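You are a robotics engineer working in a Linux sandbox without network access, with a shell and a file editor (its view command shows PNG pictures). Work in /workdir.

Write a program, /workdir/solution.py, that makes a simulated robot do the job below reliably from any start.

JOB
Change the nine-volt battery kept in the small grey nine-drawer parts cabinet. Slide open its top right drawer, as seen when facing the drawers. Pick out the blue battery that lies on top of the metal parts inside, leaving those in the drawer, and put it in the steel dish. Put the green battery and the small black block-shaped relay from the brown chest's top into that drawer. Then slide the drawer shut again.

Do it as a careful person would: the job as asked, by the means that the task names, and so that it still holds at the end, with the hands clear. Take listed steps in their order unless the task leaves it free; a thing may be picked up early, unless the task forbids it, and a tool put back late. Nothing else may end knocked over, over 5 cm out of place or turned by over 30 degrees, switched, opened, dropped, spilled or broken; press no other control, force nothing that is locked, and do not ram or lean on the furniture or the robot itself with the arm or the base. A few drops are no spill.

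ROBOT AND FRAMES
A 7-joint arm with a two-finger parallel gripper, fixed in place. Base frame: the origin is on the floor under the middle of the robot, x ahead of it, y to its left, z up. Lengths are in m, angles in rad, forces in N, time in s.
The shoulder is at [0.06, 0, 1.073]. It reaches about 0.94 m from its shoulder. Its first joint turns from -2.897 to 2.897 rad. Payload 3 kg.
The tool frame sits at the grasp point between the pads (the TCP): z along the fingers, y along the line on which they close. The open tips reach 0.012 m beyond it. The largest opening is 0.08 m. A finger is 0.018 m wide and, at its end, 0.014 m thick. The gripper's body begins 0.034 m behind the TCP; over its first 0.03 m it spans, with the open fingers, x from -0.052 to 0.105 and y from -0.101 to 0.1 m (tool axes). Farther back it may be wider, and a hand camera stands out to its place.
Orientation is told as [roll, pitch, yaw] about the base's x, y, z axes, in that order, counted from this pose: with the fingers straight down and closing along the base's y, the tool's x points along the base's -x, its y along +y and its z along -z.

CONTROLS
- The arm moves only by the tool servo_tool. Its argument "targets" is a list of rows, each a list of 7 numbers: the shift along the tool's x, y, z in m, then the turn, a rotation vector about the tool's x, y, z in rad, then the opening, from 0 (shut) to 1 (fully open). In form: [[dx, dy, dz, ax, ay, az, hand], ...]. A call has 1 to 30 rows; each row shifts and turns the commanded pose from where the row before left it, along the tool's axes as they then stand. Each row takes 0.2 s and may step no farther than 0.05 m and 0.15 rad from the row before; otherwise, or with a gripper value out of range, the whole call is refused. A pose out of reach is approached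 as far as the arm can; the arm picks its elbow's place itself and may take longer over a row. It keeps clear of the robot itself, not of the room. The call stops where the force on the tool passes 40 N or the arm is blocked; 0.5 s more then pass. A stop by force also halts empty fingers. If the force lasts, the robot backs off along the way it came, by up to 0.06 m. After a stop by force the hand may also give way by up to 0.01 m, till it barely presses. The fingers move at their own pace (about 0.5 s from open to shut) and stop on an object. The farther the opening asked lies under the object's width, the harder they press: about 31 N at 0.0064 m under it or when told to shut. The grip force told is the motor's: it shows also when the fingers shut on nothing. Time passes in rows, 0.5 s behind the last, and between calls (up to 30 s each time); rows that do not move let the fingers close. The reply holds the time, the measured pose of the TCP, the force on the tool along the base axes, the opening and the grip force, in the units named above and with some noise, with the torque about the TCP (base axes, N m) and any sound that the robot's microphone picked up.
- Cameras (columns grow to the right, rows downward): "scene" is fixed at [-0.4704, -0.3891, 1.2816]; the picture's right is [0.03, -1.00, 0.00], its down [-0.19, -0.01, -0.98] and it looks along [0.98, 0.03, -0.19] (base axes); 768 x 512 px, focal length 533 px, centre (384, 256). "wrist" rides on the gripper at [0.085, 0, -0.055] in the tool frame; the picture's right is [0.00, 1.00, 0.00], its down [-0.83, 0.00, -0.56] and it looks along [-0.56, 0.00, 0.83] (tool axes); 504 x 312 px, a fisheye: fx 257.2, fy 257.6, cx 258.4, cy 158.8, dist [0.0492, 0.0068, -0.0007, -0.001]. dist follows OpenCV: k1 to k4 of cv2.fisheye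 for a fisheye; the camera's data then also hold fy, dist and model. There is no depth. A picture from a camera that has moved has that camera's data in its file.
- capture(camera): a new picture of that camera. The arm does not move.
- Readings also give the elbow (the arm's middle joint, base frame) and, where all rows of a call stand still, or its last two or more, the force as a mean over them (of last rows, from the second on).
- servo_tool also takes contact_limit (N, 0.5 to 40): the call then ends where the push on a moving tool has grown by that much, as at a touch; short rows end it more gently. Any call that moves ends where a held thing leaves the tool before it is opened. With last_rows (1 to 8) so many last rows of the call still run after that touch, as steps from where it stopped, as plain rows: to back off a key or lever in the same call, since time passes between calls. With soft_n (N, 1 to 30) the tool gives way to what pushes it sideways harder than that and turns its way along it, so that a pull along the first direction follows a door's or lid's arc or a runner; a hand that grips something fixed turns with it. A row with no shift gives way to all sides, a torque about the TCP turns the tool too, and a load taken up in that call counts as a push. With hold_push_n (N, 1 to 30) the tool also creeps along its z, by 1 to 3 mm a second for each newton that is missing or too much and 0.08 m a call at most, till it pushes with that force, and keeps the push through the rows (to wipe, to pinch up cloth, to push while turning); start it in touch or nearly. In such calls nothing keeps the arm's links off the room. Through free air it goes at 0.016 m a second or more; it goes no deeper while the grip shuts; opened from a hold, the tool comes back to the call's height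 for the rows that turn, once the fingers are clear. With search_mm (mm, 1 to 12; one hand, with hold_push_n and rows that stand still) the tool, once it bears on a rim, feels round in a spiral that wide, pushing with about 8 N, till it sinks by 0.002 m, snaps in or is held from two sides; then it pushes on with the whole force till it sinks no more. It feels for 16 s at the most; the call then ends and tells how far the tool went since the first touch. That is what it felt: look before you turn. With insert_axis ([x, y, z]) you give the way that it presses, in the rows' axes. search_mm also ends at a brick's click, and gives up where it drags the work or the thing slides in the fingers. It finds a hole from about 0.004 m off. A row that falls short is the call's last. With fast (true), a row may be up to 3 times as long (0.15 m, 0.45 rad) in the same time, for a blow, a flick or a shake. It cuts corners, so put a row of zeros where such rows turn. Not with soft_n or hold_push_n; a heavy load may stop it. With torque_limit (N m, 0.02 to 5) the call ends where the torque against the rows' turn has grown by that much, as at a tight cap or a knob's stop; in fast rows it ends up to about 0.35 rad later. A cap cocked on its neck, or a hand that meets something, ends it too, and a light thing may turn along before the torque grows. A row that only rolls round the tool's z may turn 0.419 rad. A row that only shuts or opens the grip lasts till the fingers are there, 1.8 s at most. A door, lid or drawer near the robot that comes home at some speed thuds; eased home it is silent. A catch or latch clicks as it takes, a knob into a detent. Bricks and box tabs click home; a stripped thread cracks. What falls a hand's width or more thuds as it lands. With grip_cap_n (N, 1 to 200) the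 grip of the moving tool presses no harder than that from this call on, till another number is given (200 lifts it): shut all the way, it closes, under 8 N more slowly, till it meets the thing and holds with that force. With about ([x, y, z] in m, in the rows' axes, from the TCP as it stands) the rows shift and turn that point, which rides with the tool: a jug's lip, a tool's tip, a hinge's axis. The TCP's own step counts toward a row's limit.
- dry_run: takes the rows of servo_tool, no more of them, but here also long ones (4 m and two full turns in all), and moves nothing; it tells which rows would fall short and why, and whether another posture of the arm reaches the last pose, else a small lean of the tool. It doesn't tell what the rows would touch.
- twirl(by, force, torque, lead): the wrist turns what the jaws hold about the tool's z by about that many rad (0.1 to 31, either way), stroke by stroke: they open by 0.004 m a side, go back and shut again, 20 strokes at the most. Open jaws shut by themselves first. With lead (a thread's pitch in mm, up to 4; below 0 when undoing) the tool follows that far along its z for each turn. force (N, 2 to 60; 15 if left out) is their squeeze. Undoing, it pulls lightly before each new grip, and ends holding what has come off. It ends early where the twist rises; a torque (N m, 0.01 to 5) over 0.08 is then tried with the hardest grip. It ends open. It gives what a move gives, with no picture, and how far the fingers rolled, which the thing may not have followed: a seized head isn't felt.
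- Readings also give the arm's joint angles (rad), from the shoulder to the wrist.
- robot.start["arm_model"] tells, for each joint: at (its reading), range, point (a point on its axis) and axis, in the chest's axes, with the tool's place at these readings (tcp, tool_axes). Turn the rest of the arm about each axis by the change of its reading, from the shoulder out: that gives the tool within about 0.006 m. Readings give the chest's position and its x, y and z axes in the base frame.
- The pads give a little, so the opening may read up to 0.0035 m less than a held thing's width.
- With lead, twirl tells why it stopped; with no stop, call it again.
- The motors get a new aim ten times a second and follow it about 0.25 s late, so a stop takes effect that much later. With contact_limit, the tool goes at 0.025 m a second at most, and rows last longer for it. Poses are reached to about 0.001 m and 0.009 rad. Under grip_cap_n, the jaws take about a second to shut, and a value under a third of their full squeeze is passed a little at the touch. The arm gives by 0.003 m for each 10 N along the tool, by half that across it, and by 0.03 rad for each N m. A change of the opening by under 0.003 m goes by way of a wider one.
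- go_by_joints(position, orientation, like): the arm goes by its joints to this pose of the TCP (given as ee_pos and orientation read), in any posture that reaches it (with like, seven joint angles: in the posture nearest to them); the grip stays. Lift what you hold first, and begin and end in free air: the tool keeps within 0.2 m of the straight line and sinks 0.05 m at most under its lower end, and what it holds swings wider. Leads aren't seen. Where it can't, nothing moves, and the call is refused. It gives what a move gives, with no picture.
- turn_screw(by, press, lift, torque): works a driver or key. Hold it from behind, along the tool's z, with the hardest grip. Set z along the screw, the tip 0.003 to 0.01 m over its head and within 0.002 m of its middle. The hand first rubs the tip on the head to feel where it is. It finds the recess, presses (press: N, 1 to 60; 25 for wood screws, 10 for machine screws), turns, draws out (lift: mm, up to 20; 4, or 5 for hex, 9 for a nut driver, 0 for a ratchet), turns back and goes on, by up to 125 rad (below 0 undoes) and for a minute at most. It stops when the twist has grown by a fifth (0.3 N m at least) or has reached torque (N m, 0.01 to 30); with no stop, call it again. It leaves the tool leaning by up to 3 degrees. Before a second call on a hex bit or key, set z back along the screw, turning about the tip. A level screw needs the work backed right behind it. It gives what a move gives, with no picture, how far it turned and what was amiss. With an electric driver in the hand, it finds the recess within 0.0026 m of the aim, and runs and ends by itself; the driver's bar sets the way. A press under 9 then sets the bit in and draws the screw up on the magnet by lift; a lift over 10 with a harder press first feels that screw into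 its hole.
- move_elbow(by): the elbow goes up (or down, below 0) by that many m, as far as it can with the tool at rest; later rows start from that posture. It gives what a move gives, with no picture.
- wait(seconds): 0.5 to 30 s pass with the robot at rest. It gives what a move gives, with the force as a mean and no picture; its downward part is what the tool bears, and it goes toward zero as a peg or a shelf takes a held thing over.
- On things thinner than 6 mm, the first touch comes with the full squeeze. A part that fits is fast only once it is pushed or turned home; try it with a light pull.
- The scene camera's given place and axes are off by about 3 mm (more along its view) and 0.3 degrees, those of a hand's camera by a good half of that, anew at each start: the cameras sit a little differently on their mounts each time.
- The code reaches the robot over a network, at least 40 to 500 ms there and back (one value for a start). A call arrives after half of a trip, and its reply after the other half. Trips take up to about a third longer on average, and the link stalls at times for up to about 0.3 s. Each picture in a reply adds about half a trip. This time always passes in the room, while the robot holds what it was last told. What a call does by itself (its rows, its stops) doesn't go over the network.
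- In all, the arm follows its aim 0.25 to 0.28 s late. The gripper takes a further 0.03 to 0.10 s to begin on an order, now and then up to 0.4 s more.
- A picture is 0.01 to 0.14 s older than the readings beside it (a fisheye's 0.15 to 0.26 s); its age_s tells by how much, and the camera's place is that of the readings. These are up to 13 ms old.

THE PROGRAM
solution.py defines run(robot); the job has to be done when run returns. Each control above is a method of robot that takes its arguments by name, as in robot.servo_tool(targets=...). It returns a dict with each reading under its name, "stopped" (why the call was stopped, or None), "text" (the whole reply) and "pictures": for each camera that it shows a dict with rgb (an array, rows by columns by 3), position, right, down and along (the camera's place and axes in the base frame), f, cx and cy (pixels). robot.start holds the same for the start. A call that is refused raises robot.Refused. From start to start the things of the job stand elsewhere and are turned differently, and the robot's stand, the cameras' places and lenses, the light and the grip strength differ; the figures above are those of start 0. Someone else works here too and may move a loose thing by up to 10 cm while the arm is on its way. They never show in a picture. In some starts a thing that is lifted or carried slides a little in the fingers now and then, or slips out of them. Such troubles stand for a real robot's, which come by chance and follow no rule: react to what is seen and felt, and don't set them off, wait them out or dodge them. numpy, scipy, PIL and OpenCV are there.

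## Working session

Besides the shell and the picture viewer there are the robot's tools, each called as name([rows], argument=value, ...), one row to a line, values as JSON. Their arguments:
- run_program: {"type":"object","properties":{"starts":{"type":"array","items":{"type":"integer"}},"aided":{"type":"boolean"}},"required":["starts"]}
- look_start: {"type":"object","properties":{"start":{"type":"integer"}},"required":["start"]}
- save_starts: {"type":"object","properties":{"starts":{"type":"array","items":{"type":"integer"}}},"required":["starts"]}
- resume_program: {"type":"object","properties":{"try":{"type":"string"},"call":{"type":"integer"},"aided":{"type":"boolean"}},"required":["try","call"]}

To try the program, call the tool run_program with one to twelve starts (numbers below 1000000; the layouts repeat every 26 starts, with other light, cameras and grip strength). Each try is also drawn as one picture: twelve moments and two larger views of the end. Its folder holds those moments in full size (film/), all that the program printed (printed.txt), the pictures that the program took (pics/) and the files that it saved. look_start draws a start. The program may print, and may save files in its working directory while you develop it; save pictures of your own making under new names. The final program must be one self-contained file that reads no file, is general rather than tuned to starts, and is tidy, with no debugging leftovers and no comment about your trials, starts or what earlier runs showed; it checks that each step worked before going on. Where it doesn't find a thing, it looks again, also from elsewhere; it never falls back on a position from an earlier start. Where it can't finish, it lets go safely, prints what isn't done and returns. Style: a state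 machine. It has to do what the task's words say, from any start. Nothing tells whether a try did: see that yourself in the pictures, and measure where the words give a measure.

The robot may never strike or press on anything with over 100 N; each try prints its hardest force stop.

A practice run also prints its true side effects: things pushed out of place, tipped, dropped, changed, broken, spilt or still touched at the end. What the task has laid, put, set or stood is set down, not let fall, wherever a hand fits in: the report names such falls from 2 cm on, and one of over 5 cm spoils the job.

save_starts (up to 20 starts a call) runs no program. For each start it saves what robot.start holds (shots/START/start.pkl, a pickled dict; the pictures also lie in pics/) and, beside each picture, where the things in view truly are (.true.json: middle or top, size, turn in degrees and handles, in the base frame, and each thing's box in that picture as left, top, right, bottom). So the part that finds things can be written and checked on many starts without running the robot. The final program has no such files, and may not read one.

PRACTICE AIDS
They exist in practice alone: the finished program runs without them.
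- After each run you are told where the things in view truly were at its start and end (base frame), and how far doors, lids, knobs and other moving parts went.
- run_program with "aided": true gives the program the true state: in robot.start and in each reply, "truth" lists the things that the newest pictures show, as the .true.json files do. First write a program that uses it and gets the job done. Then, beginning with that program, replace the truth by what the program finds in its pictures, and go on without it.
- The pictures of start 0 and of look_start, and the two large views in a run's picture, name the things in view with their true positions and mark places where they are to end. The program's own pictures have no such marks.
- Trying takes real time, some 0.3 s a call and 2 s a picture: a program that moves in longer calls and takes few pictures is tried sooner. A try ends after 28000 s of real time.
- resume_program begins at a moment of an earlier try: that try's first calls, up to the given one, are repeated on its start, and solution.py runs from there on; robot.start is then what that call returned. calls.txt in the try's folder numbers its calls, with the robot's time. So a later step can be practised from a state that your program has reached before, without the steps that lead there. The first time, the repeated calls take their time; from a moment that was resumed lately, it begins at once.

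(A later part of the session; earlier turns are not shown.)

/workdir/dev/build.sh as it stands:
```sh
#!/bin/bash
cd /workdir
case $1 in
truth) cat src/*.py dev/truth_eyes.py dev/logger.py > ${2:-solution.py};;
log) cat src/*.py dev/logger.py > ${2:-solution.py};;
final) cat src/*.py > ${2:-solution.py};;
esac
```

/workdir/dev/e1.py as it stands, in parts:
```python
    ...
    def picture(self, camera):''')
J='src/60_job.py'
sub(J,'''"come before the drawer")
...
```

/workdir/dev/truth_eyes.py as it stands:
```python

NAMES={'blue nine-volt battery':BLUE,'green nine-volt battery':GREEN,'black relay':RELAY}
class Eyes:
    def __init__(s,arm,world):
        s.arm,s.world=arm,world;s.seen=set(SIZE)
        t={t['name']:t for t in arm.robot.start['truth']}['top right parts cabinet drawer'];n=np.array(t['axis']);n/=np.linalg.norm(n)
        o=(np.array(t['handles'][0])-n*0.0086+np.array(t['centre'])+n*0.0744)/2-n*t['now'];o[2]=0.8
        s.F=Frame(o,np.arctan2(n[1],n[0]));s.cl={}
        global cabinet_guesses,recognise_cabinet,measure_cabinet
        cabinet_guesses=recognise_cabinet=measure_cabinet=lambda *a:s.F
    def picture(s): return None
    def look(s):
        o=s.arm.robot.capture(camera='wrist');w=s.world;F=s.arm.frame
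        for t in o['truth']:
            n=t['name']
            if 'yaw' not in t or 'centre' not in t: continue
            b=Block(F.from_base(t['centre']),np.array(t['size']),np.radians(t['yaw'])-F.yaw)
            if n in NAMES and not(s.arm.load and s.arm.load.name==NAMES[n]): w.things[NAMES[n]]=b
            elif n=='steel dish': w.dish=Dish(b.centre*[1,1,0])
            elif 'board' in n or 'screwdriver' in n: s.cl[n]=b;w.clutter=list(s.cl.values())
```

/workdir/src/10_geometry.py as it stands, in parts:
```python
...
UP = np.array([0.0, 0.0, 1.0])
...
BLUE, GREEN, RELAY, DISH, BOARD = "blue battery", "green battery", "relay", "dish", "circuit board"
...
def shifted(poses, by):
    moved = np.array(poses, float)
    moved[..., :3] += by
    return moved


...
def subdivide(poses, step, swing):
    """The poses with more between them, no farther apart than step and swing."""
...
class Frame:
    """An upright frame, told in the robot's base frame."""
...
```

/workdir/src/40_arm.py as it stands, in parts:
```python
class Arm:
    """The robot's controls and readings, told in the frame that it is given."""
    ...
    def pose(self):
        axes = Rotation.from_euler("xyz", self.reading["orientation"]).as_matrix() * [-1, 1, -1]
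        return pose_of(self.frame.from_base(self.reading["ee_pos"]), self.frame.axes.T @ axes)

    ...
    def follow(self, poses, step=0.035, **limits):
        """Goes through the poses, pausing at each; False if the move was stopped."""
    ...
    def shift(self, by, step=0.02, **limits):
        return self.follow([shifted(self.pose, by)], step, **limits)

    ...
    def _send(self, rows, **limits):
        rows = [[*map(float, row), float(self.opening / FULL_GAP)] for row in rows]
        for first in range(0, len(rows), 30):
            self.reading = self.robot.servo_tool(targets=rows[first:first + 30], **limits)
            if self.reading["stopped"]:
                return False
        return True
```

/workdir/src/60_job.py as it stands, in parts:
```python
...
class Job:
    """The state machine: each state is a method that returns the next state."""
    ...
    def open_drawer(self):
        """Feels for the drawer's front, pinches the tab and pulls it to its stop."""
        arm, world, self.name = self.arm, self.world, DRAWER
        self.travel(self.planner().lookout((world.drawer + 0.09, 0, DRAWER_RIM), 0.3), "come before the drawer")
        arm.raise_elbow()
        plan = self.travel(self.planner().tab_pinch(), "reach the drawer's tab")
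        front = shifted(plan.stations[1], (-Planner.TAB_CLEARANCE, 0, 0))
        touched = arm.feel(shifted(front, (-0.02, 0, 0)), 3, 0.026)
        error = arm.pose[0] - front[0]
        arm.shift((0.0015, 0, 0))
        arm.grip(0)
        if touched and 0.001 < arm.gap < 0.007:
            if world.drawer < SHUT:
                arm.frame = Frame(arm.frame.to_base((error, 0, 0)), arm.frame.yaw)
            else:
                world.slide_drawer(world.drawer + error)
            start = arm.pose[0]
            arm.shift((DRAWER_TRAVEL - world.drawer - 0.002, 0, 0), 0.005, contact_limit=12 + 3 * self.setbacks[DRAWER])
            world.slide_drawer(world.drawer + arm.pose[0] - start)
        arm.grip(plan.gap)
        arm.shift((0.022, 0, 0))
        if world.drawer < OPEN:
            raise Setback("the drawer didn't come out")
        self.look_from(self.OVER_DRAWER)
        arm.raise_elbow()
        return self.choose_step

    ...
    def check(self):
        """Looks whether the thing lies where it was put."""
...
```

```bash
cd /workdir && ls runs/020_start86 runs/020_start86/film; paste <(cut -c1-34 runs/020_start86/calls.txt) <(cut -c1-34 runs/029_start86/calls.txt) | sed 's/servo_tool/st/g; s/capture/cap/g; s/ s / /g' | paste - - - | column -t | cut -c1-150; grep -n "==" runs/029_start86/log.txt -A1 | grep -v "^--" | cut -c1-45 | paste - - | head -30
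```

```text
runs/020_start86:
calls.txt
film
film.png
pics
printed.txt
solution.py

runs/020_start86/film:
00_0s.png
01_21s.png
02_34s.png
03_55s.png
04_80s.png
05_92s.png
06_120s.png
07_138s.png
08_166s.png
09_199s.png
10_225s.png
11_259s.png
1:== find_cabinet None  drawer 0.0000	2:== measure None  drawer 0.0000 Frame(origin
3-  1 t3.7 10r [ 0.1995 -0.1201  0.4198] [ 0.	7:== survey None  drawer 0.0000 Frame(origin=
8-  5 t10.2 5r [ 0.1347 -0.0404  0.1696] [ 0.	17:== pick green battery  drawer 0.0000
18-  11 t20.9 12r [ 0.1063 -0.0802  0.071 ] [	26:== place green battery aside drawer 0.0000
27-  18 t36.9 11r [ 0.1784 -0.1646  0.0719] [	38:== check green battery aside drawer 0.0000
39-  27 capture wrist #8	41:== pick relay aside drawer 0.0000
42:== drag relay aside drawer 0.0000	43-  28 t56.8 5r [ 0.0768 -0.1567  0.089 ] [-
52:== check relay aside drawer 0.0000	53-  36 capture wrist #10
58:== open_drawer blue battery aside drawer 0	59-  39 t83.9 9r [0.0914 0.0018 0.291 ] [ 0. 
73:== pick blue battery aside drawer 0.1241	74-  52 t117.7 2r [0.0525 0.0005 0.3316] [-0.
82:== place blue battery  drawer 0.1241	83-  59 t138.8 30r [ 0.0285 -0.3858  0.0828] 
92:== check blue battery  drawer 0.1241	93-  67 capture wrist #15
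95:== pick green battery  drawer 0.1241	96-  68 t159.8 14r [ 0.1776 -0.1588  0.0734] 
104:== place green battery  drawer 0.1241	105-  75 t178.7 24r [ 0.0372 -0.0071  0.3314]
113:== check green battery  drawer 0.1241	114-  82 capture wrist #18
119:== pick relay  drawer 0.1241	120-  85 t200.7 17r [ 0.0981 -0.1914  0.0747]
128:== place relay  drawer 0.1241	129-  92 t219.2 22r [0.0873 0.0086 0.3317] [-
137:== check relay  drawer 0.1241	138-  99 capture wrist #22
143:== shut_drawer relay  drawer 0.1241 Frame	144-  102 t239.4 9r [ 0.1561 -0.0006  0.2773]
149:== finish drawer  drawer 0.0000	150-  107 t259.6 11r [ 0.0993 -0.3204  0.1711bash: column: command not found
```

View /workdir/runs/020_start86/film.png

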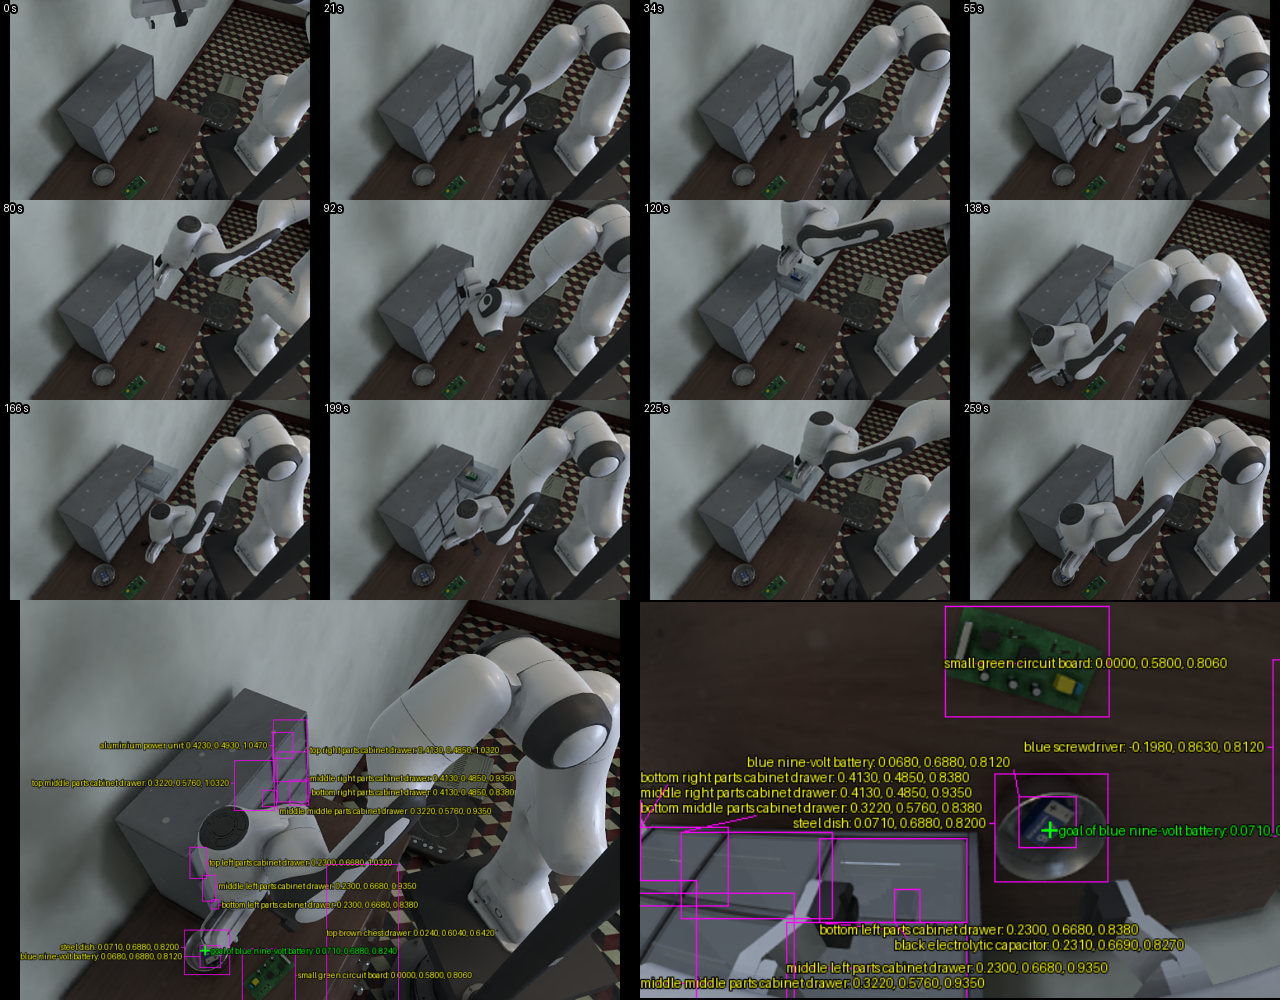

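```bash
cd /workdir && for d in 020_start86 029_start86; do python3 - <<EOF
t=0;o=[]
for l in open('runs/$d/calls.txt'):
    n,tt,_,k=l.split()[:4];o.append(f"{n}{k[0]}{float(tt)-t:.1f}");t=float(tt)
print(' '.join(o))
EOF
done; sed -n 17,57p runs/029_start86/log.txt | cut -c1-210
```

```text
1s3.7 2c0.4 3s3.6 4c0.4 5s2.2 6c0.4 7s2.8 8c0.4 9s2.7 10c0.4 11s3.9 12c0.5 13s1.8 14s4.7 15s2.7 16s1.8 17s2.0 18s3.5 19c0.3 20s2.2 21s4.3 22s3.9 23s1.3 24s2.3 25c0.4 26s2.4 27c0.4 28s1.8 29s4.3 30s3.6 31s6.7 32s1.8 33c0.4 34s2.3 35c0.4 36s3.2 37m1.9 38s4.8 39s2.7 40s2.6 41s1.3 42s1.3 43s6.2 44s1.7 45s1.5 46s8.8 47c0.5 48m1.5 49s2.7 50c0.4 51s1.8 52s4.9 53s2.3 54s1.3 55s1.9 56s8.1 57s1.3 58c0.4 59s2.3 60s4.3 61s4.3 62s1.6 63s2.5 64c0.4 65s3.9 66c0.4 67s1.8 68s4.9 69s2.3 70s1.3 71s1.9 72s5.8 73c0.3 74s1.9 75s4.1 76s4.2 77s1.3 78s2.4 79c0.4 80s1.9 81c0.4 82s4.9 83c0.4 84s1.7 85s4.9 86s2.3 87s1.9 88s1.9 89s5.5 90c0.4 91s1.9 92s4.3 93s4.3 94s1.3 95s2.3 96c0.4 97s1.8 98c0.5 99s3.1 100s6.9 101s4.1 102s4.6 103s1.5 104s3.1 105c0.4
1s3.7 2c0.4 3s3.5 4c0.4 5s2.2 6c0.4 7s2.8 8c0.4 9s2.7 10c0.4 11s4.0 12c0.5 13s1.7 14s4.8 15s2.5 16s1.3 17s1.9 18s3.3 19c0.4 20s2.3 21c0.4 22s1.7 23s4.1 24s4.6 25s1.3 26s2.3 27c0.4 28s2.4 29c0.5 30s1.7 31s4.3 32s3.8 33s6.9 34s1.7 35s1.8 36c0.5 37s2.3 38c0.4 39s3.2 40m2.1 41s4.8 42s2.7 43s2.7 44s1.3 45s1.3 46s6.1 47s1.3 48s1.5 49s6.5 50c0.4 51m1.6 52s1.5 53c0.3 54s1.8 55s4.9 56s2.5 57s1.8 58s1.9 59s7.9 60s1.1 61c0.5 62s2.5 63s4.1 64s4.3 65s1.4 66s2.5 67c0.4 68s4.2 69c0.4 70s1.9 71s4.7 72s2.5 73s1.3 74s2.2 75s5.9 76c0.4 77s1.9 78s4.3 79s4.0 80s1.3 81s2.6 82c0.4 83s1.9 84c0.4 85s4.8 86c0.4 87s1.7 88s4.7 89s2.4 90s1.8 91s1.9 92s5.6 93c0.4 94s1.8 95s4.3 96s4.2 97s1.5 98s2.3 99c0.4 100s1.7 101c0.4 102s3.2 103s6.9 104s4.1 105s4.6 106s1.5 107s3.1 108c0.5
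== pick green battery  drawer 0.0000
  11 t20.9 12r [ 0.1063 -0.0802  0.071 ] [-0.22  0.27  0.67] F [0.4, 1.2, 0.2] gap 0.05 q [ 0.9  0.1  0.5  2.7  0.9  0.  -1.1] 
  12 capture wrist #5
     seen GREEN[ 0.088 -0.099  0.008]48/h17 RELAY[ 0.066 -0.154  0.008]56/h16 CIRCU[ 0.151 -0.36   0.002]74/h5 dish [ 0.023 -0.386] clutter [[0.08, -0.71]] dr 0.0000
  13 t23.1 2r [ 0.1051 -0.0864  0.0717] [-0.21  0.28  0.67] F [0.5, -0.4, 0.6] gap 0.05 q [ 0.9  0.1  0.4  2.7  0.8  0.  -1. ] 
  14 t27.9 19r contact=3 [ 0.0903 -0.0978  0.0223] [-0.21  0.28  0.67] F [0.1, 0.2, 1.6] gap 0.05 q [ 0.8  0.3  0.6  2.6  1.  -0.1 -1.2] 
  15 t30.4 8r contact=3 [ 0.0884 -0.0983  0.0159] [-0.22  0.27  0.67] F [-0.4, 0.4, -0.7] gap 0.05 q [ 0.8  0.4  0.5  2.6  1.  -0.1 -1.2] 
  16 t31.7 1r [ 0.0884 -0.0984  0.0159] [-0.22  0.27  0.67] F [-0.2, 0.7, -0.3] gap 0.0255 q [ 0.8  0.4  0.5  2.6  1.  -0.1 -1.2] mean force: [-0.09, -0.17, -0.04]
  17 t33.6 5r [ 0.1048 -0.0867  0.0716] [-0.21  0.27  0.67] F [-0.7, 0.0, -1.0] gap 0.0255 q [ 1.   0.1  0.3  2.7  0.8  0.  -1. ] 
== place green battery aside drawer 0.0000
  18 t36.9 11r [ 0.1784 -0.1646  0.0719] [ 0.09  0.34 -0.26] F [0.1, 0.5, -1.0] gap 0.0255 q [ 2.3  0.  -0.9  2.7 -0.9  0.3  1.7] 
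  19 capture wrist #6
     seen relay[ 0.066 -0.154  0.008]56/h16 circu[ 0.151 -0.36   0.002]74/h5 dish [ 0.023 -0.386] clutter [[0.08, -0.71]] dr 0.0000
  20 t39.6 4r [ 0.2011 -0.1606  0.0731] [ 0.    0.35 -0.  ] F [-0.5, 0.1, -0.3] gap 0.0255 q [ 2.3 -0.  -0.9  2.8 -1.1  0.2  1.7] 
  21 capture wrist #7
     seen relay[ 0.066 -0.154  0.008]56/h16 circu[ 0.151 -0.36   0.002]74/h5 dish [ 0.023 -0.386] clutter [[0.08, -0.71]] dr 0.0000
  22 t41.7 2r [ 0.2008 -0.16    0.0717] [ 0.01  0.34 -0.  ] F [-0.3, 0.5, 0.5] gap 0.0255 q [ 2.3 -0.  -0.9  2.8 -1.1  0.2  1.6] 
  23 t45.8 16r contact=2.5 [ 0.1877 -0.1598  0.0313] [ 0.    0.35 -0.  ] F [0.2, 0.1, -1.0] gap 0.0255 q [ 2.2  0.2 -0.9  2.7 -1.2  0.   1.8] 
  24 t50.4 26r contact=2.5 [ 0.1818 -0.1602  0.0162] [-0.    0.35  0.01] F [0.5, -0.4, 1.5] gap 0.0255 q [ 2.3  0.4 -1.   2.7 -1.1 -0.1  1.7] stopped in row 18: the force on the tool changed by as much as was a
  25 t51.7 1r [ 0.1818 -0.1602  0.0163] [-0.    0.35  0.01] F [0.6, -0.5, -0.1] gap 0.0401 q [ 2.3  0.4 -1.   2.7 -1.1 -0.1  1.7] mean force: [-0.35, -0.14, 0.12]
  26 t54.0 7r [ 0.1996 -0.159   0.0721] [ 0.    0.35 -0.  ] F [0.4, -0.4, -0.2] gap 0.0401 q [ 2.4 -0.  -1.   2.8 -1.1  0.2  1.6] 
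== check green battery aside drawer 0.0000
  27 capture wrist #8
     seen RELAY[ 0.066 -0.157  0.008]41/h16 circu[ 0.151 -0.36   0.002]74/h5 GREEN[ 0.18  -0.161  0.008]0/h17 dish [ 0.023 -0.386] clutter [[0.08, -0.71]] dr 0.0000
== pick relay aside drawer 0.0000
== drag relay aside drawer 0.0000
  28 t56.8 5r [ 0.0768 -0.1567  0.089 ] [-0.    0.17  0.  ] F [0.0, 0.1, 0.0] gap 0.0001 q [ 2.   0.2 -0.7  2.5  0.1  0.4  0.5] 
  29 capture wrist #9
     seen RELAY[ 0.065 -0.156  0.008]59/h16 circu[ 0.151 -0.36   0.002]74/h5 green[ 0.18  -0.161  0.008]0/h17 DISH [ 0.022 -0.386] clutter [[0.08, -0.71]] dr 0.0000
  30 t59.0 2r [ 0.0755 -0.1566  0.088 ] [-0.01  0.17  0.  ] F [0.2, 0.4, 0.2] gap 0.0001 q [ 2.   0.2 -0.7  2.5  0.1  0.4  0.5] 
  31 t63.3 17r contact=2 [ 0.0675 -0.1566  0.0402] [0.   0.18 0.  ] F [-0.1, 0.5, 0.6] gap 0.0001 q [ 1.9  0.3 -0.5  2.4  0.3  0.3  0.4] 
  32 t67.1 17r contact=2 [ 0.066  -0.1564  0.0299] [0.   0.18 0.  ] F [-0.3, -0.2, 0.0] gap 0.0001 q [ 1.9  0.4 -0.5  2.4  0.3  0.2  0.3] stopped in row 14: the force on the tool changed by as much as was asked
  33 t74.0 30r hold_pu=3 [ 0.1545 -0.2316  0.0166] [0.   0.18 0.  ] F [-0.1, 0.5, 1.2] gap 0.0001 q [ 2.1  0.4 -0.5  2.5  0.2  0.2  0.6] 
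  34 t75.7 4r hold_pu=3 [ 0.1629 -0.2381  0.0137] [0.   0.18 0.  ] F [2.3, -1.3, 3.7] gap 0.0001 q [ 2.2  0.4 -0.5  2.5  0.2  0.2  0.6] 
  35 t77.5 4r [ 0.1738 -0.2393  0.0715] [0.   0.18 0.  ] F [-1.2, -1.0, 0.5] gap 0.0001 q [ 2.4  0.2 -0.8  2.6 -0.   0.3  0.8] 
== check relay aside drawer 0.0000
  36 capture wrist #10
     seen CIRCU[ 0.151 -0.359  0.002]74/h5 GREEN[ 0.179 -0.162  0.008]0/h17 DISH [ 0.023 -0.386] clutter [[0.08, -0.71], [0.09, -0.19]] dr 0.0000
  37 t80.3 5r [ 0.2139 -0.2201  0.17  ] [-0.    0.13  0.  ] F [-0.7, -1.1, -0.4] gap 0.0798 q [ 2.4 -0.3 -0.8  2.6 -0.5  0.7  1.2] 
  38 capture wrist #11
     seen CIRCU[ 0.151 -0.359  0.002]74/h5 GREEN[ 0.178 -0.16   0.008]0/h17 RELAY[ 0.101 -0.188  0.008]61/h16 dish [ 0.023 -0.386] clutter [[0.08, -0.71]] dr 0.0000
```

```bash
cd /workdir && cat > solution.py <<'EOF'
def run(robot):
    print(robot.start["text"][:900])
EOF
```

```text
(no output)
```

resume_program(try="020_start86", call=31)

```text
start 86: the program ran to its end; ended at 72 s after 0 calls; force stops 1, the hardest at 40 N; side effects: none; picture: runs/030_start86/film.png
truly, at the start (base frame, m): top right parts cabinet drawer middle [0.413, 0.485, 1.032], slid to 0.0 (shut 0.0, open 0.125); steel dish middle [0.071, 0.688, 0.82], turned -73.0 degrees; green nine-volt battery middle [0.23, 0.444, 0.808], turned 94.0 degrees; black relay middle [0.205, 0.496, 0.808], turned -74.0 degrees; aluminium power unit middle [0.423, 0.494, 1.047], turned -45.0 degrees; top middle parts cabinet drawer middle [0.322, 0.576, 1.032], slid to 0.0 (shut 0.0, open 0.125)
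truly, at the end (base frame, m): top right parts cabinet drawer middle [0.413, 0.485, 1.032], slid to 0.0 (shut 0.0, open 0.125); steel dish middle [0.071, 0.688, 0.82], turned -73.0 degrees; green nine-volt battery middle [0.137, 0.433, 0.808], turned 45.0 degrees; black relay middle [0.176, 0.495, 0.808], turned -78.0 degrees; small green circuit board middle [0.0, 0.58, 0.806], turned -60.0 degrees; top brown chest drawer middle [0.024, 0.604, 0.642], slid to 0.0 (shut 0.0, open 0.343); bottom left parts cabinet drawer middle [0.23, 0.668, 0.838], slid to 0.0 (shut 0.0, open 0.125); bottom middle parts cabinet drawer middle [0.322, 0.576, 0.838], slid to 0.0 (shut 0.0, open 0.125); middle left parts cabinet drawer middle [0.23, 0.668, 0.935], slid to 0.0 (shut 0.0, open 0.125); middle middle parts cabinet drawer middle [0.322, 0.576, 0.935], slid to 0.0 (shut 0.0, open 0.125); top left parts cabinet drawer middle [0.23, 0.668, 1.032], slid to 0.0 (shut 0.0, open 0.125); bottom right parts cabinet drawer middle [0.413, 0.485, 0.838], slid to 0.0 (shut 0.0, open 0.125); top middle parts cabinet drawer middle [0.322, 0.576, 1.032], slid to 0.0 (shut 0.0, open 0.125); middle right parts cabinet drawer middle [0.413, 0.485, 0.935], slid to 0.0 (shut 0.0, open 0.125); aluminium power unit middle [0.423, 0.494, 1.047], turned -45.0 degrees; middle brown chest drawer middle [0.024, 0.604, 0.417], slid to 0.0 (shut 0.0, open 0.343)
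truly, parts that move: top right parts cabinet drawer slides from 0 (shut) to 125 (open) mm: 0 at the start, 0 to 0 on the way, 0 at the end; top middle parts cabinet drawer slides from 0 (shut) to 125 (open) mm: 0 at the start, 0 to 0 on the way, 0 at the end; top left parts cabinet drawer slides from 0 (shut) to 125 (open) mm: 0 at the start, 0 to 0 on the way, 0 at the end; middle middle parts cabinet drawer slides from 0 (shut) to 125 (open) mm: 0 at the start, 0 to 0 on the way, 0 at the end; middle right parts cabinet drawer slides from 0 (shut) to 125 (open) mm: 0 at the start, 0 to 0 on the way, 0 at the end; middle left parts cabinet drawer slides from 0 (shut) to 125 (open) mm: 0 at the start, 0 to 0 on the way, 0 at the end; bottom right parts cabinet drawer slides from 0 (shut) to 125 (open) mm: 0 at the start, 0 to 0 on the way, 0 at the end; bottom middle parts cabinet drawer slides from 0 (shut) to 125 (open) mm: 0 at the start, 0 to 0 on the way, 0 at the end
clock: 71.8
ee_pos: [0.0984, 0.4871, 0.8146]
orientation: [-0.003, -0.178, 0.794]
wrist_force: [-0.5, -0.3, 0.0]
torque: [-0.02, -0.02, 0.05]
finger_gap: 0.0
gripper_force: 0.1
joint angles: [2.018, 0.36, -0.456, 2.506, 0.138, 0.188, 0.67]
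elbow: [0.0155, 0.1791, 1.3457]
joints allow a turn about the tool's z of: [1.92, -5.236]
chest position: [0.0001, -0.0002, 1.0728]
chest axes: [[1.0, 0.0, 0.0], [0.0, 1.0, 0.0003], [0.0, -0.0003, 1.0]]
stops so far: 1, the hardest at 40 N
stopped in row 30: the force on the tool passed its limit at 40 N (the readings are from after the stop); the commanded pose is now the measured one
```

```bash
cd /workdir && dev/build.sh log; for f in $(grep -l hold_pu runs/*/log.txt); do echo $f; grep -B1 hold_pu $f | grep -v "^--" | sed 's/ q \[.*\]//' | cut -c1-150; done | head -90
```

```text
runs/010_start36/log.txt
  28 t56.6 17r contact=2 [ 0.0273 -0.0199  0.2874] [ 0. -0.  0.] F [0.6, 0.1, -1.1] gap 0.0 stopped in row 14: the force on the tool changed by as muc
  29 t59.2 10r hold_pu=3 [0.0547 0.0035 0.2873] [0. 0. 0.] F [-0.4, 0.9, 2.8] gap 0.0 
runs/010_start38/log.txt
  156 t294.4 17r contact=2 [ 0.0324 -0.1504  0.0308] [-0.    0.49 -0.  ] F [-0.4, 0.1, 1.6] gap 0.0001 stopped in row 14: the force on the tool change
  157 t301.4 30r hold_pu=3 [ 0.1472 -0.1515  0.0307] [-0.   0.5  0. ] F [2.0, 1.2, 9.3] gap 0.0001 
  158 t303.2 4r hold_pu=3 [ 0.1599 -0.1513  0.0307] [0.  0.5 0. ] F [2.3, 1.3, 10.0] gap 0.0001 
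runs/011_start49/log.txt
  43 t96.8 16r contact=2 [ 0.0373 -0.2622  0.032 ] [-0.    0.48 -0.  ] F [0.6, 0.0, 0.7] gap 0.0 stopped in row 13: the force on the tool changed by a
  44 t103.5 30r hold_pu=3 [ 0.1446 -0.2206  0.032 ] [-0.   0.5 -0. ] F [2.0, 1.3, 9.3] gap 0.0 
  45 t104.9 4r hold_pu=3 [ 0.1565 -0.2172  0.0318] [-0.   0.5 -0. ] F [2.0, 1.5, 9.3] gap 0.0 
runs/011_start51/log.txt
  28 t58.2 18r contact=2 [0.0413 0.0237 0.2875] [-0.  0. -0.] F [0.4, 0.2, -0.3] gap 0.0 stopped in row 15: the force on the tool changed by as much a
  29 t60.9 10r hold_pu=3 [ 0.0582 -0.0066  0.2875] [-0.    0.01 -0.  ] F [-0.8, -0.2, 2.6] gap 0.0 
runs/012_start54/log.txt
  15 t28.3 15r contact=2 [0.0505 0.0043 0.0306] [-0.    0.35 -0.  ] F [-0.5, -0.2, 0.7] gap 0.0 stopped in row 11: the force on the tool changed by as
  16 t35.0 30r hold_pu=3 [ 0.1101 -0.0965  0.0303] [ 0.    0.35 -0.  ] F [0.0, -1.2, 6.2] gap 0.0 
  17 t36.5 4r hold_pu=3 [ 0.1161 -0.1072  0.0305] [-0.    0.35 -0.  ] F [0.5, -0.7, 3.6] gap 0.0 
runs/012_start61/log.txt
  67 t145.1 18r contact=2 [ 0.065  -0.092   0.0322] [ 0.2   0.44 -0.41] F [0.5, 0.2, 1.2] gap 0.0001 stopped in row 16: the force on the tool changed 
  68 t150.5 24r hold_pu=3 [ 0.1089 -0.1692  0.0319] [ 0.2   0.45 -0.41] F [0.5, -0.2, 8.1] gap 0.0001 
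runs/029_start84/log.txt
  61 t124.5 17r contact=2 [0.0277 0.0222 0.2875] [-0. -0. -0.] F [-0.3, -0.5, 1.2] gap 0.0001 stopped in row 13: the force on the tool changed by as m
  62 t127.2 10r hold_pu=3 [ 0.0545 -0.001   0.2876] [-0. -0. -0.] F [0.1, -0.5, 3.0] gap 0.0001 
runs/029_start86/log.txt
  32 t67.1 17r contact=2 [ 0.066  -0.1564  0.0299] [0.   0.18 0.  ] F [-0.3, -0.2, 0.0] gap 0.0001 stopped in row 14: the force on the tool changed by
  33 t74.0 30r hold_pu=3 [ 0.1545 -0.2316  0.0166] [0.   0.18 0.  ] F [-0.1, 0.5, 1.2] gap 0.0001 
  34 t75.7 4r hold_pu=3 [ 0.1629 -0.2381  0.0137] [0.   0.18 0.  ] F [2.3, -1.3, 3.7] gap 0.0001 
```

```bash
cd /workdir && python3 - <<'EOF'
p='src/60_job.py'; s=open(p).read()
s=s.replace('''            start = arm.pose
            arm.shift((end - top)[:3], 0.004, hold_push_n=3)
''','''            start = shifted(arm.pose, -0.0015 * UP)
            arm.follow([start, shifted(start, (end - top)[:3])], 0.004, contact_limit=20)
''')
open(p,'w').write(s)
EOF
dev/build.sh log
cat >> solution.py <<'EOF'
_drag=Job.drag
def _d(self):
    r=_drag(self)
    if r==self.check:
        self.check(); return None
    return r
Job.drag=_d
_pl=Job.place
def _p(self):
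    if self.name==RELAY and not self.moving_aside: return None
    return _pl(self)
Job.place=_p
EOF
```

```text
(no output)
```

run_program(starts=[86,54,84], aided=true)

```text
start 86: the program ran to its end; ended at 241 s after 101 calls; force stops 0; side effects: none; picture: runs/031_start86/film.png
truly, at the start (base frame, m): top right parts cabinet drawer middle [0.413, 0.485, 1.032], slid to 0.0 (shut 0.0, open 0.125); steel dish middle [0.071, 0.688, 0.82], turned -73.0 degrees; green nine-volt battery middle [0.23, 0.444, 0.808], turned 94.0 degrees; black relay middle [0.205, 0.496, 0.808], turned -74.0 degrees; aluminium power unit middle [0.423, 0.494, 1.047], turned -45.0 degrees; top middle parts cabinet drawer middle [0.322, 0.576, 1.032], slid to 0.0 (shut 0.0, open 0.125)
truly, at the end (base frame, m): top right parts cabinet drawer middle [0.326, 0.398, 1.032], slid to 0.1226 (shut 0.0, open 0.125); blue nine-volt battery middle [0.067, 0.687, 0.812], turned -165.0 degrees; steel dish middle [0.071, 0.688, 0.82], turned -73.0 degrees; green nine-volt battery middle [0.332, 0.415, 1.067], turned 45.0 degrees; black relay middle [0.035, 0.446, 0.808], turned -53.0 degrees; small green circuit board middle [0.0, 0.58, 0.806], turned -60.0 degrees; top brown chest drawer middle [0.024, 0.604, 0.642], slid to 0.0 (shut 0.0, open 0.343); bottom left parts cabinet drawer middle [0.23, 0.668, 0.838], slid to 0.0 (shut 0.0, open 0.125); black electrolytic capacitor middle [0.231, 0.669, 0.827], turned -135.0 degrees; middle left parts cabinet drawer middle [0.23, 0.668, 0.935], slid to 0.0 (shut 0.0, open 0.125); bottom middle parts cabinet drawer middle [0.322, 0.576, 0.838], slid to 0.0 (shut 0.0, open 0.125); middle middle parts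 cabinet drawer middle [0.322, 0.576, 0.935], slid to 0.0 (shut 0.0, open 0.125); top left parts cabinet drawer middle [0.23, 0.668, 1.032], slid to 0.0 (shut 0.0, open 0.125); finned heat sink middle [0.336, 0.407, 1.021], turned -135.0 degrees; aluminium power unit middle [0.336, 0.407, 1.047], turned -45.0 degrees; top middle parts cabinet drawer middle [0.322, 0.576, 1.032], slid to 0.0 (shut 0.0, open 0.125)
truly, parts that move: top right parts cabinet drawer slides from 0 (shut) to 125 (open) mm: 0 at the start, 0 to 122.6 on the way, 122.6 at the end; top middle parts cabinet drawer slides from 0 (shut) to 125 (open) mm: 0 at the start, 0 to 0 on the way, 0 at the end; top left parts cabinet drawer slides from 0 (shut) to 125 (open) mm: 0 at the start, 0 to 0 on the way, 0 at the end; middle middle parts cabinet drawer slides from 0 (shut) to 125 (open) mm: 0 at the start, 0 to 0 on the way, 0 at the end; middle right parts cabinet drawer slides from 0 (shut) to 125 (open) mm: 0 at the start, 0 to 0 on the way, 0 at the end; middle left parts cabinet drawer slides from 0 (shut) to 125 (open) mm: 0 at the start, 0 to 0 on the way, 0 at the end; bottom right parts cabinet drawer slides from 0 (shut) to 125 (open) mm: 0 at the start, 0 to 0 on the way, 0 at the end; bottom middle parts cabinet drawer slides from 0 (shut) to 125 (open) mm: 0 at the start, 0 to 0 on the way, 0 at the end
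Not done: the relay isn't in the drawer; the drawer isn't shut.

start 54: the program ran to its end; ended at 38 s after 19 calls; force stops 0; side effects: none; picture: runs/031_start54/film.png
truly, at the start (base frame, m): top right parts cabinet drawer middle [0.835, -0.149, 1.032], slid to 0.0 (shut 0.0, open 0.125); blue nine-volt battery middle [0.816, -0.15, 1.067], turned 180.0 degrees; steel dish middle [0.544, 0.059, 0.82], turned -140.0 degrees; green nine-volt battery middle [0.547, -0.12, 0.808], turned 121.0 degrees; black relay middle [0.712, -0.154, 0.808], turned -149.0 degrees
truly, at the end (base frame, m): top right parts cabinet drawer middle [0.835, -0.149, 1.032], slid to 0.0 (shut 0.0, open 0.125); blue nine-volt battery middle [0.816, -0.15, 1.067], turned 180.0 degrees; steel dish middle [0.544, 0.059, 0.82], turned -140.0 degrees; green nine-volt battery middle [0.547, -0.12, 0.808], turned 121.0 degrees; black relay middle [0.666, -0.073, 0.808], turned -149.0 degrees; green ring choke middle [0.836, -0.02, 0.915], turned -160.0 degrees; middle middle parts cabinet drawer middle [0.835, -0.02, 0.935], slid to 0.0 (shut 0.0, open 0.125); bottom middle parts cabinet drawer middle [0.835, -0.02, 0.838], slid to 0.0 (shut 0.0, open 0.125); middle right parts cabinet drawer middle [0.835, -0.149, 0.935], slid to 0.0 (shut 0.0, open 0.125); bottom right parts cabinet drawer middle [0.835, -0.149, 0.838], slid to 0.0 (shut 0.0, open 0.125); yellow film capacitor middle [0.837, -0.149, 0.819], turned -170.0 degrees; top middle parts cabinet drawer middle [0.835, -0.02, 1.032], slid to 0.0 (shut 0.0, open 0.125); middle left parts cabinet drawer middle [0.835, 0.109, 0.935], slid to 0.0 (shut 0.0, open 0.125); bottom left parts cabinet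 drawer middle [0.835, 0.109, 0.838], slid to 0.0 (shut 0.0, open 0.125); small green circuit board middle [0.61, 0.21, 0.806], turned -105.0 degrees; black electrolytic capacitor middle [0.836, 0.109, 0.827], turned 180.0 degrees
truly, parts that move: top right parts cabinet drawer slides from 0 (shut) to 125 (open) mm: 0 at the start, 0 to 0 on the way, 0 at the end; top middle parts cabinet drawer slides from 0 (shut) to 125 (open) mm: 0 at the start, 0 to 0 on the way, 0 at the end; top left parts cabinet drawer slides from 0 (shut) to 125 (open) mm: 0 at the start, 0 to 0 on the way, 0 at the end; middle middle parts cabinet drawer slides from 0 (shut) to 125 (open) mm: 0 at the start, 0 to 0 on the way, 0 at the end; middle right parts cabinet drawer slides from 0 (shut) to 125 (open) mm: 0 at the start, 0 to 0 on the way, 0 at the end; middle left parts cabinet drawer slides from 0 (shut) to 125 (open) mm: 0 at the start, 0 to 0 on the way, 0 at the end; bottom right parts cabinet drawer slides from 0 (shut) to 125 (open) mm: 0 at the start, 0 to 0 on the way, 0 at the end; bottom middle parts cabinet drawer slides from 0 (shut) to 125 (open) mm: 0 at the start, 0 to 0 on the way, 0 at the end
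Not done: the blue battery isn't in the dish; the green battery isn't in the drawer; the relay isn't in the drawer.

start 84: the program ran to its end; ended at 238 s after 117 calls; force stops 0; side effects: none; picture: runs/031_start84/film.png
truly, at the start (base frame, m): top right parts cabinet drawer middle [0.099, 0.785, 1.032], slid to 0.0 (shut 0.0, open 0.125); blue nine-volt battery middle [0.1, 0.773, 1.067], turned -90.0 degrees; steel dish middle [0.1, 0.491, 0.82], turned 28.0 degrees; green nine-volt battery middle [0.172, 0.605, 0.808], turned -20.0 degrees; black relay middle [0.058, 0.62, 0.808], turned 92.0 degrees
truly, at the end (base frame, m): top right parts cabinet drawer middle [0.099, 0.663, 1.032], slid to 0.1218 (shut 0.0, open 0.125); blue nine-volt battery middle [0.101, 0.486, 0.812], turned -89.0 degrees; steel dish middle [0.101, 0.491, 0.82], turned 28.0 degrees; green nine-volt battery middle [0.093, 0.676, 1.067], turned -90.0 degrees; black relay middle [-0.14, 0.487, 0.808], turned 90.0 degrees; small green circuit board middle [-0.26, 0.56, 0.806], turned -15.0 degrees; top brown chest drawer middle [-0.26, 0.594, 0.642], slid to 0.0 (shut 0.0, open 0.343); bottom left parts cabinet drawer middle [-0.159, 0.785, 0.838], slid to 0.0 (shut 0.0, open 0.125); black electrolytic capacitor middle [-0.159, 0.786, 0.827], turned -90.0 degrees; middle left parts cabinet drawer middle [-0.159, 0.785, 0.935], slid to 0.0 (shut 0.0, open 0.125); bottom middle parts cabinet drawer middle [-0.03, 0.785, 0.838], slid to 0.0 (shut 0.0, open 0.125); middle middle parts cabinet drawer middle [-0.03, 0.785, 0.935], slid to 0.0 (shut 0.0, open 0.125); blue electrolytic capacitor middle [-0.159, 0.786, 1.019], turned -60.0 degrees;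 finned heat sink middle [0.1, 0.67, 1.021], turned -90.0 degrees; top left parts cabinet drawer middle [-0.159, 0.785, 1.032], slid to 0.0 (shut 0.0, open 0.125); aluminium power unit middle [0.098, 0.671, 1.047], turned -1.0 degrees
truly, parts that move: top right parts cabinet drawer slides from 0 (shut) to 125 (open) mm: 0 at the start, 0 to 121.8 on the way, 121.8 at the end; top middle parts cabinet drawer slides from 0 (shut) to 125 (open) mm: 0 at the start, 0 to 0 on the way, 0 at the end; top left parts cabinet drawer slides from 0 (shut) to 125 (open) mm: 0 at the start, 0 to 0 on the way, 0 at the end; middle middle parts cabinet drawer slides from 0 (shut) to 125 (open) mm: 0 at the start, 0 to 0 on the way, 0 at the end; middle right parts cabinet drawer slides from 0 (shut) to 125 (open) mm: 0 at the start, 0 to 0 on the way, 0 at the end; middle left parts cabinet drawer slides from 0 (shut) to 125 (open) mm: 0 at the start, 0 to 0 on the way, 0 at the end; bottom right parts cabinet drawer slides from 0 (shut) to 125 (open) mm: 0 at the start, 0 to 0 on the way, 0 at the end; bottom middle parts cabinet drawer slides from 0 (shut) to 125 (open) mm: 0 at the start, 0 to 0 on the way, 0 at the end
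Setback: the fingers didn't get hold of the green battery.
The green battery slipped out of the fingers.
Not done: the relay isn't in the drawer; the drawer isn't shut.
```

```bash
cd /workdir && for f in runs/031*/log.txt; do echo $f; grep -A14 "== drag" $f | sed 's/ q \[[^]]*\]//' | cut -c1-170; done
```

```text
runs/031_start54/log.txt
== drag relay  drawer 0.0000
  11 t18.6 14r [0.0644 0.0094 0.0866] [-0.    0.34  0.  ] F [0.3, 0.4, -0.1] gap 0.0 
  12 capture wrist #5
     seen RELAY[0.049 0.003 0.008]28/h16 circu[ 0.153 -0.36   0.002]74/h5 green[ 0.213 -0.027  0.008]121/h17 dish [ 0.218 -0.209] clutter [] dr 0.0000
  13 t20.3 2r [0.07   0.0032 0.0863] [ 0.    0.35 -0.  ] F [0.0, 0.4, -0.3] gap 0.0 
  14 t24.3 17r contact=2 [0.0539 0.0033 0.0402] [ 0.    0.35 -0.  ] F [-0.4, 0.9, 0.1] gap 0.0 
  15 t27.5 16r contact=2 [0.0501 0.0029 0.0305] [-0.    0.35  0.  ] F [-0.5, -0.3, 0.5] gap 0.0 stopped in row 12: the force on the tool changed by as much as was asked; 
  16 t34.2 30r contact=20 [ 0.1047 -0.0914  0.0304] [-0.    0.35  0.  ] F [-0.1, -1.0, 0.8] gap 0.0 
  17 t36.0 6r contact=20 [ 0.1141 -0.1094  0.0307] [-0.    0.35  0.  ] F [-0.3, 0.3, 0.0] gap 0.0 
  18 t37.5 4r [ 0.1345 -0.1088  0.0866] [-0.    0.35  0.  ] F [-0.7, -0.4, 0.2] gap 0.0 
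== check relay  drawer 0.0000
  19 capture wrist #6
     seen circu[ 0.153 -0.36   0.002]74/h5 green[ 0.213 -0.027  0.008]121/h17 RELAY[ 0.095 -0.077  0.008]25/h16 dish [ 0.218 -0.209] clutter [] dr 0.0000
cpu 3.7 undone ['blue battery', 'green battery', 'relay'] 0.0
runs/031_start84/log.txt
runs/031_start86/log.txt
```

```bash
cd /workdir && dev/build.sh final && grep -n "0.0015 \* UP" src/60_job.py; grep -B13 -A8 "== recover" runs/031_start84/log.txt | sed 's/ q \[[^]]*\]//' | cut -c1-190
```

```text
215:            start = shifted(arm.pose, -0.0015 * UP)
  10 t21.8 7r [ 0.2123 -0.3996  0.1697] [0.   0.13 0.  ] F [0.6, -0.3, 0.6] gap 0.08 
  11 capture wrist #4
     seen RELAY[ 0.09  -0.041  0.008]0/h16 CIRCU[ 0.151 -0.36   0.002]75/h5 green[0.103 0.074 0.008]71/h17 dish [0.219 0.   ] clutter [] dr 0.0000
== pick green battery  drawer 0.0000
  12 t26.4 16r [0.1045 0.0733 0.0752] [ 0.    0.   -0.32] F [-0.1, 0.0, -0.1] gap 0.0659 
  13 capture wrist #5
     seen RELAY[ 0.089 -0.043  0.008]5/h16 circu[ 0.151 -0.36   0.002]75/h5 GREEN[0.102 0.07  0.008]71/h17 dish [0.219 0.   ] clutter [] dr 0.0000
  14 t27.9 2r [0.102  0.0699 0.0731] [ 0.    0.   -0.33] F [0.2, -0.1, -0.5] gap 0.0659 
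  15 t32.4 19r contact=3 [0.1014 0.0708 0.0184] [ 0.    0.   -0.33] F [-0.1, -0.2, -0.2] gap 0.0659 
  16 t34.2 6r contact=3 [0.1016 0.0702 0.0137] [-0.   -0.   -0.33] F [0.5, -0.3, 0.9] gap 0.0659 
  17 t35.5 1r [0.1016 0.0702 0.0138] [-0.   -0.   -0.33] F [0.0, 0.6, 0.3] gap 0.0001 mean force: [0.24, 0.15, -0.13]
  18 t36.7 1r [0.1016 0.0702 0.0138] [-0.   -0.   -0.33] F [0.4, 0.2, 0.5] gap 0.0663 mean force: [0.1, 0.09, -0.04]
  19 t38.4 5r [0.1029 0.0697 0.0735] [-0.   -0.   -0.33] F [0.3, -0.2, -0.3] gap 0.0663 
== recover green battery  drawer 0.0000
  20 t40.1 5r [0.2161 0.0801 0.1389] [ 0.    0.13 -0.01] F [-0.1, -0.4, -1.1] gap 0.0799 
  21 capture wrist #6
     seen RELAY[ 0.089 -0.043  0.008]5/h16 circu[ 0.151 -0.36   0.002]75/h5 GREEN[0.061 0.042 0.008]74/h17 DISH [0.219 0.001] clutter [] dr 0.0000
  22 t41.4 0r by=0.3 [0.2159 0.0802 0.1389] [ 0.    0.13 -0.01] F [0.3, -0.5, 0.7] gap 0.0799 out of reach, approached as far as the arm can: row 1
== pick green battery  drawer 0.0000
  23 t43.4 6r [0.071  0.0379 0.0753] [ 0.04  0.17 -0.27] F [0.3, 0.0, -0.2] gap 0.0661 
  24 capture wrist #7
     seen RELAY[ 0.09  -0.042  0.008]5/h16 circu[ 0.151 -0.36   0.002]75/h5 GREEN[0.061 0.041 0.008]77/h17 dish [0.219 0.001] clutter [] dr 0.0000
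```

```bash
cd /workdir && python3 - <<'EOF'
p='src/60_job.py'; s=open(p).read()
s=s.replace('''            start = shifted(arm.pose, -0.0015 * UP)
            arm.follow([start, shifted(start, (end - top)[:3])], 0.004, contact_limit=20)
''','''            start = arm.pose
            for stretch in np.diff(subdivide([top, end], 0.02, 1), axis=0):
                arm.shift(stretch[:3], 0.004, hold_push_n=4)
                if arm.pose[2] < start[2] - 0.0025:  # the fingertips have come off the thing
                    break
''')
open(p,'w').write(s)
EOF
sed -n 203,226p src/60_job.py
cat src/*.py > solution.py; cat >> solution.py <<'EOF'


def run(robot):
    np.set_printoptions(precision=4,suppress=True)
    arm=Arm(robot); arm.frame=Frame(np.array([0.361,0.433,0.8]),np.radians(-135))
    start=arm.pose; print(start)
    for stretch in np.diff(subdivide([start, shifted(start,(0.0996,-0.0836,0))], 0.02, 1), axis=0):
        arm.shift(stretch[:3], 0.004, hold_push_n=4)
        print(arm.pose[:3],arm.reading['wrist_force'],arm.reading['stopped'])
        if arm.pose[2] < start[2] - 0.0025:
            break
    arm.shift((0.01,0,0.06))
EOF
```

```text
        hindered = self.name == BLUE and self.moving_aside and self.setbacks[BLUE]
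        return self.make_room if hindered else self.choose_step

    def drag(self):
        """Slides a thing that the fingers can't get round to a freer spot, under the fingertips."""
        arm, name = self.arm, self.name
        self.drags[name] += 1
        plan = self.close_in(name, lambda: self.planner(name).drag(name))
        if not plan:
            return self.pick if self.drags[name] < 3 else self.make_room
        hover, top, _, end = plan.stations
        if arm.feel(shifted(top, -0.004 * UP), 2, 0.016):
            start = arm.pose
            for stretch in np.diff(subdivide([top, end], 0.02, 1), axis=0):
                arm.shift(stretch[:3], 0.004, hold_push_n=4)
                if arm.pose[2] < start[2] - 0.0025:  # the fingertips have come off the thing
                    break
            self.world.lose(name, self.world.things[name].centre + (arm.pose - start)[:3])
        arm.shift((hover - top)[:3])
        return self.check

    def make_room(self):
        """Pushes the drawer in for a while if it keeps the hand from a thing on the chest."""
        if self.world.drawer < SHUT or self.world.in_drawer(self.name) or not self.setbacks[self.name]:
```

resume_program(try="020_start86", call=30)

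```text
start 86: the program ran to its end; ended at 69 s after 2 calls; force stops 0; side effects: none; picture: runs/032_start86/film.png
truly, at the start (base frame, m): top right parts cabinet drawer middle [0.413, 0.485, 1.032], slid to 0.0 (shut 0.0, open 0.125); steel dish middle [0.071, 0.688, 0.82], turned -73.0 degrees; green nine-volt battery middle [0.23, 0.444, 0.808], turned 94.0 degrees; black relay middle [0.205, 0.496, 0.808], turned -74.0 degrees; aluminium power unit middle [0.423, 0.494, 1.047], turned -45.0 degrees; top middle parts cabinet drawer middle [0.322, 0.576, 1.032], slid to 0.0 (shut 0.0, open 0.125)
truly, at the end (base frame, m): top right parts cabinet drawer middle [0.413, 0.485, 1.032], slid to 0.0 (shut 0.0, open 0.125); steel dish middle [0.071, 0.688, 0.82], turned -73.0 degrees; green nine-volt battery middle [0.137, 0.433, 0.808], turned 45.0 degrees; black relay middle [0.205, 0.497, 0.808], turned -74.0 degrees; bottom middle parts cabinet drawer middle [0.322, 0.576, 0.838], slid to 0.0 (shut 0.0, open 0.125); middle middle parts cabinet drawer middle [0.322, 0.576, 0.935], slid to 0.0 (shut 0.0, open 0.125); bottom left parts cabinet drawer middle [0.23, 0.668, 0.838], slid to 0.0 (shut 0.0, open 0.125); middle left parts cabinet drawer middle [0.23, 0.668, 0.935], slid to 0.0 (shut 0.0, open 0.125); black electrolytic capacitor middle [0.231, 0.669, 0.827], turned -135.0 degrees; small green circuit board middle [0.0, 0.58, 0.806], turned -60.0 degrees; top middle parts cabinet drawer middle [0.322, 0.576, 1.032], slid to 0.0 (shut 0.0, open 0.125); bottom right parts cabinet drawer middle [0.413, 0.485, 0.838], slid to 0.0 (shut 0.0, open 0.125); middle right parts cabinet drawer middle [0.413, 0.485, 0.935], slid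 to 0.0 (shut 0.0, open 0.125); top left parts cabinet drawer middle [0.23, 0.668, 1.032], slid to 0.0 (shut 0.0, open 0.125); yellow film capacitor middle [0.414, 0.486, 0.819], turned -125.0 degrees; aluminium power unit middle [0.423, 0.494, 1.047], turned -45.0 degrees
truly, parts that move: top right parts cabinet drawer slides from 0 (shut) to 125 (open) mm: 0 at the start, 0 to 0 on the way, 0 at the end; top middle parts cabinet drawer slides from 0 (shut) to 125 (open) mm: 0 at the start, 0 to 0 on the way, 0 at the end; top left parts cabinet drawer slides from 0 (shut) to 125 (open) mm: 0 at the start, 0 to 0 on the way, 0 at the end; middle middle parts cabinet drawer slides from 0 (shut) to 125 (open) mm: 0 at the start, 0 to 0 on the way, 0 at the end; middle right parts cabinet drawer slides from 0 (shut) to 125 (open) mm: 0 at the start, 0 to 0 on the way, 0 at the end; middle left parts cabinet drawer slides from 0 (shut) to 125 (open) mm: 0 at the start, 0 to 0 on the way, 0 at the end; bottom right parts cabinet drawer slides from 0 (shut) to 125 (open) mm: 0 at the start, 0 to 0 on the way, 0 at the end; bottom middle parts cabinet drawer slides from 0 (shut) to 125 (open) mm: 0 at the start, 0 to 0 on the way, 0 at the end
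[ 0.067  -0.1554  0.0296  0.0015  0.178   0.0083]
[ 0.0798 -0.1673  0.0207] [-0.4, 0.1, -0.1] None
```

```bash
cd /workdir && dev/build.sh final && md5sum solution.py
```

```text
2a723c4cd80405abb5faf91cf914a43e  solution.py
```

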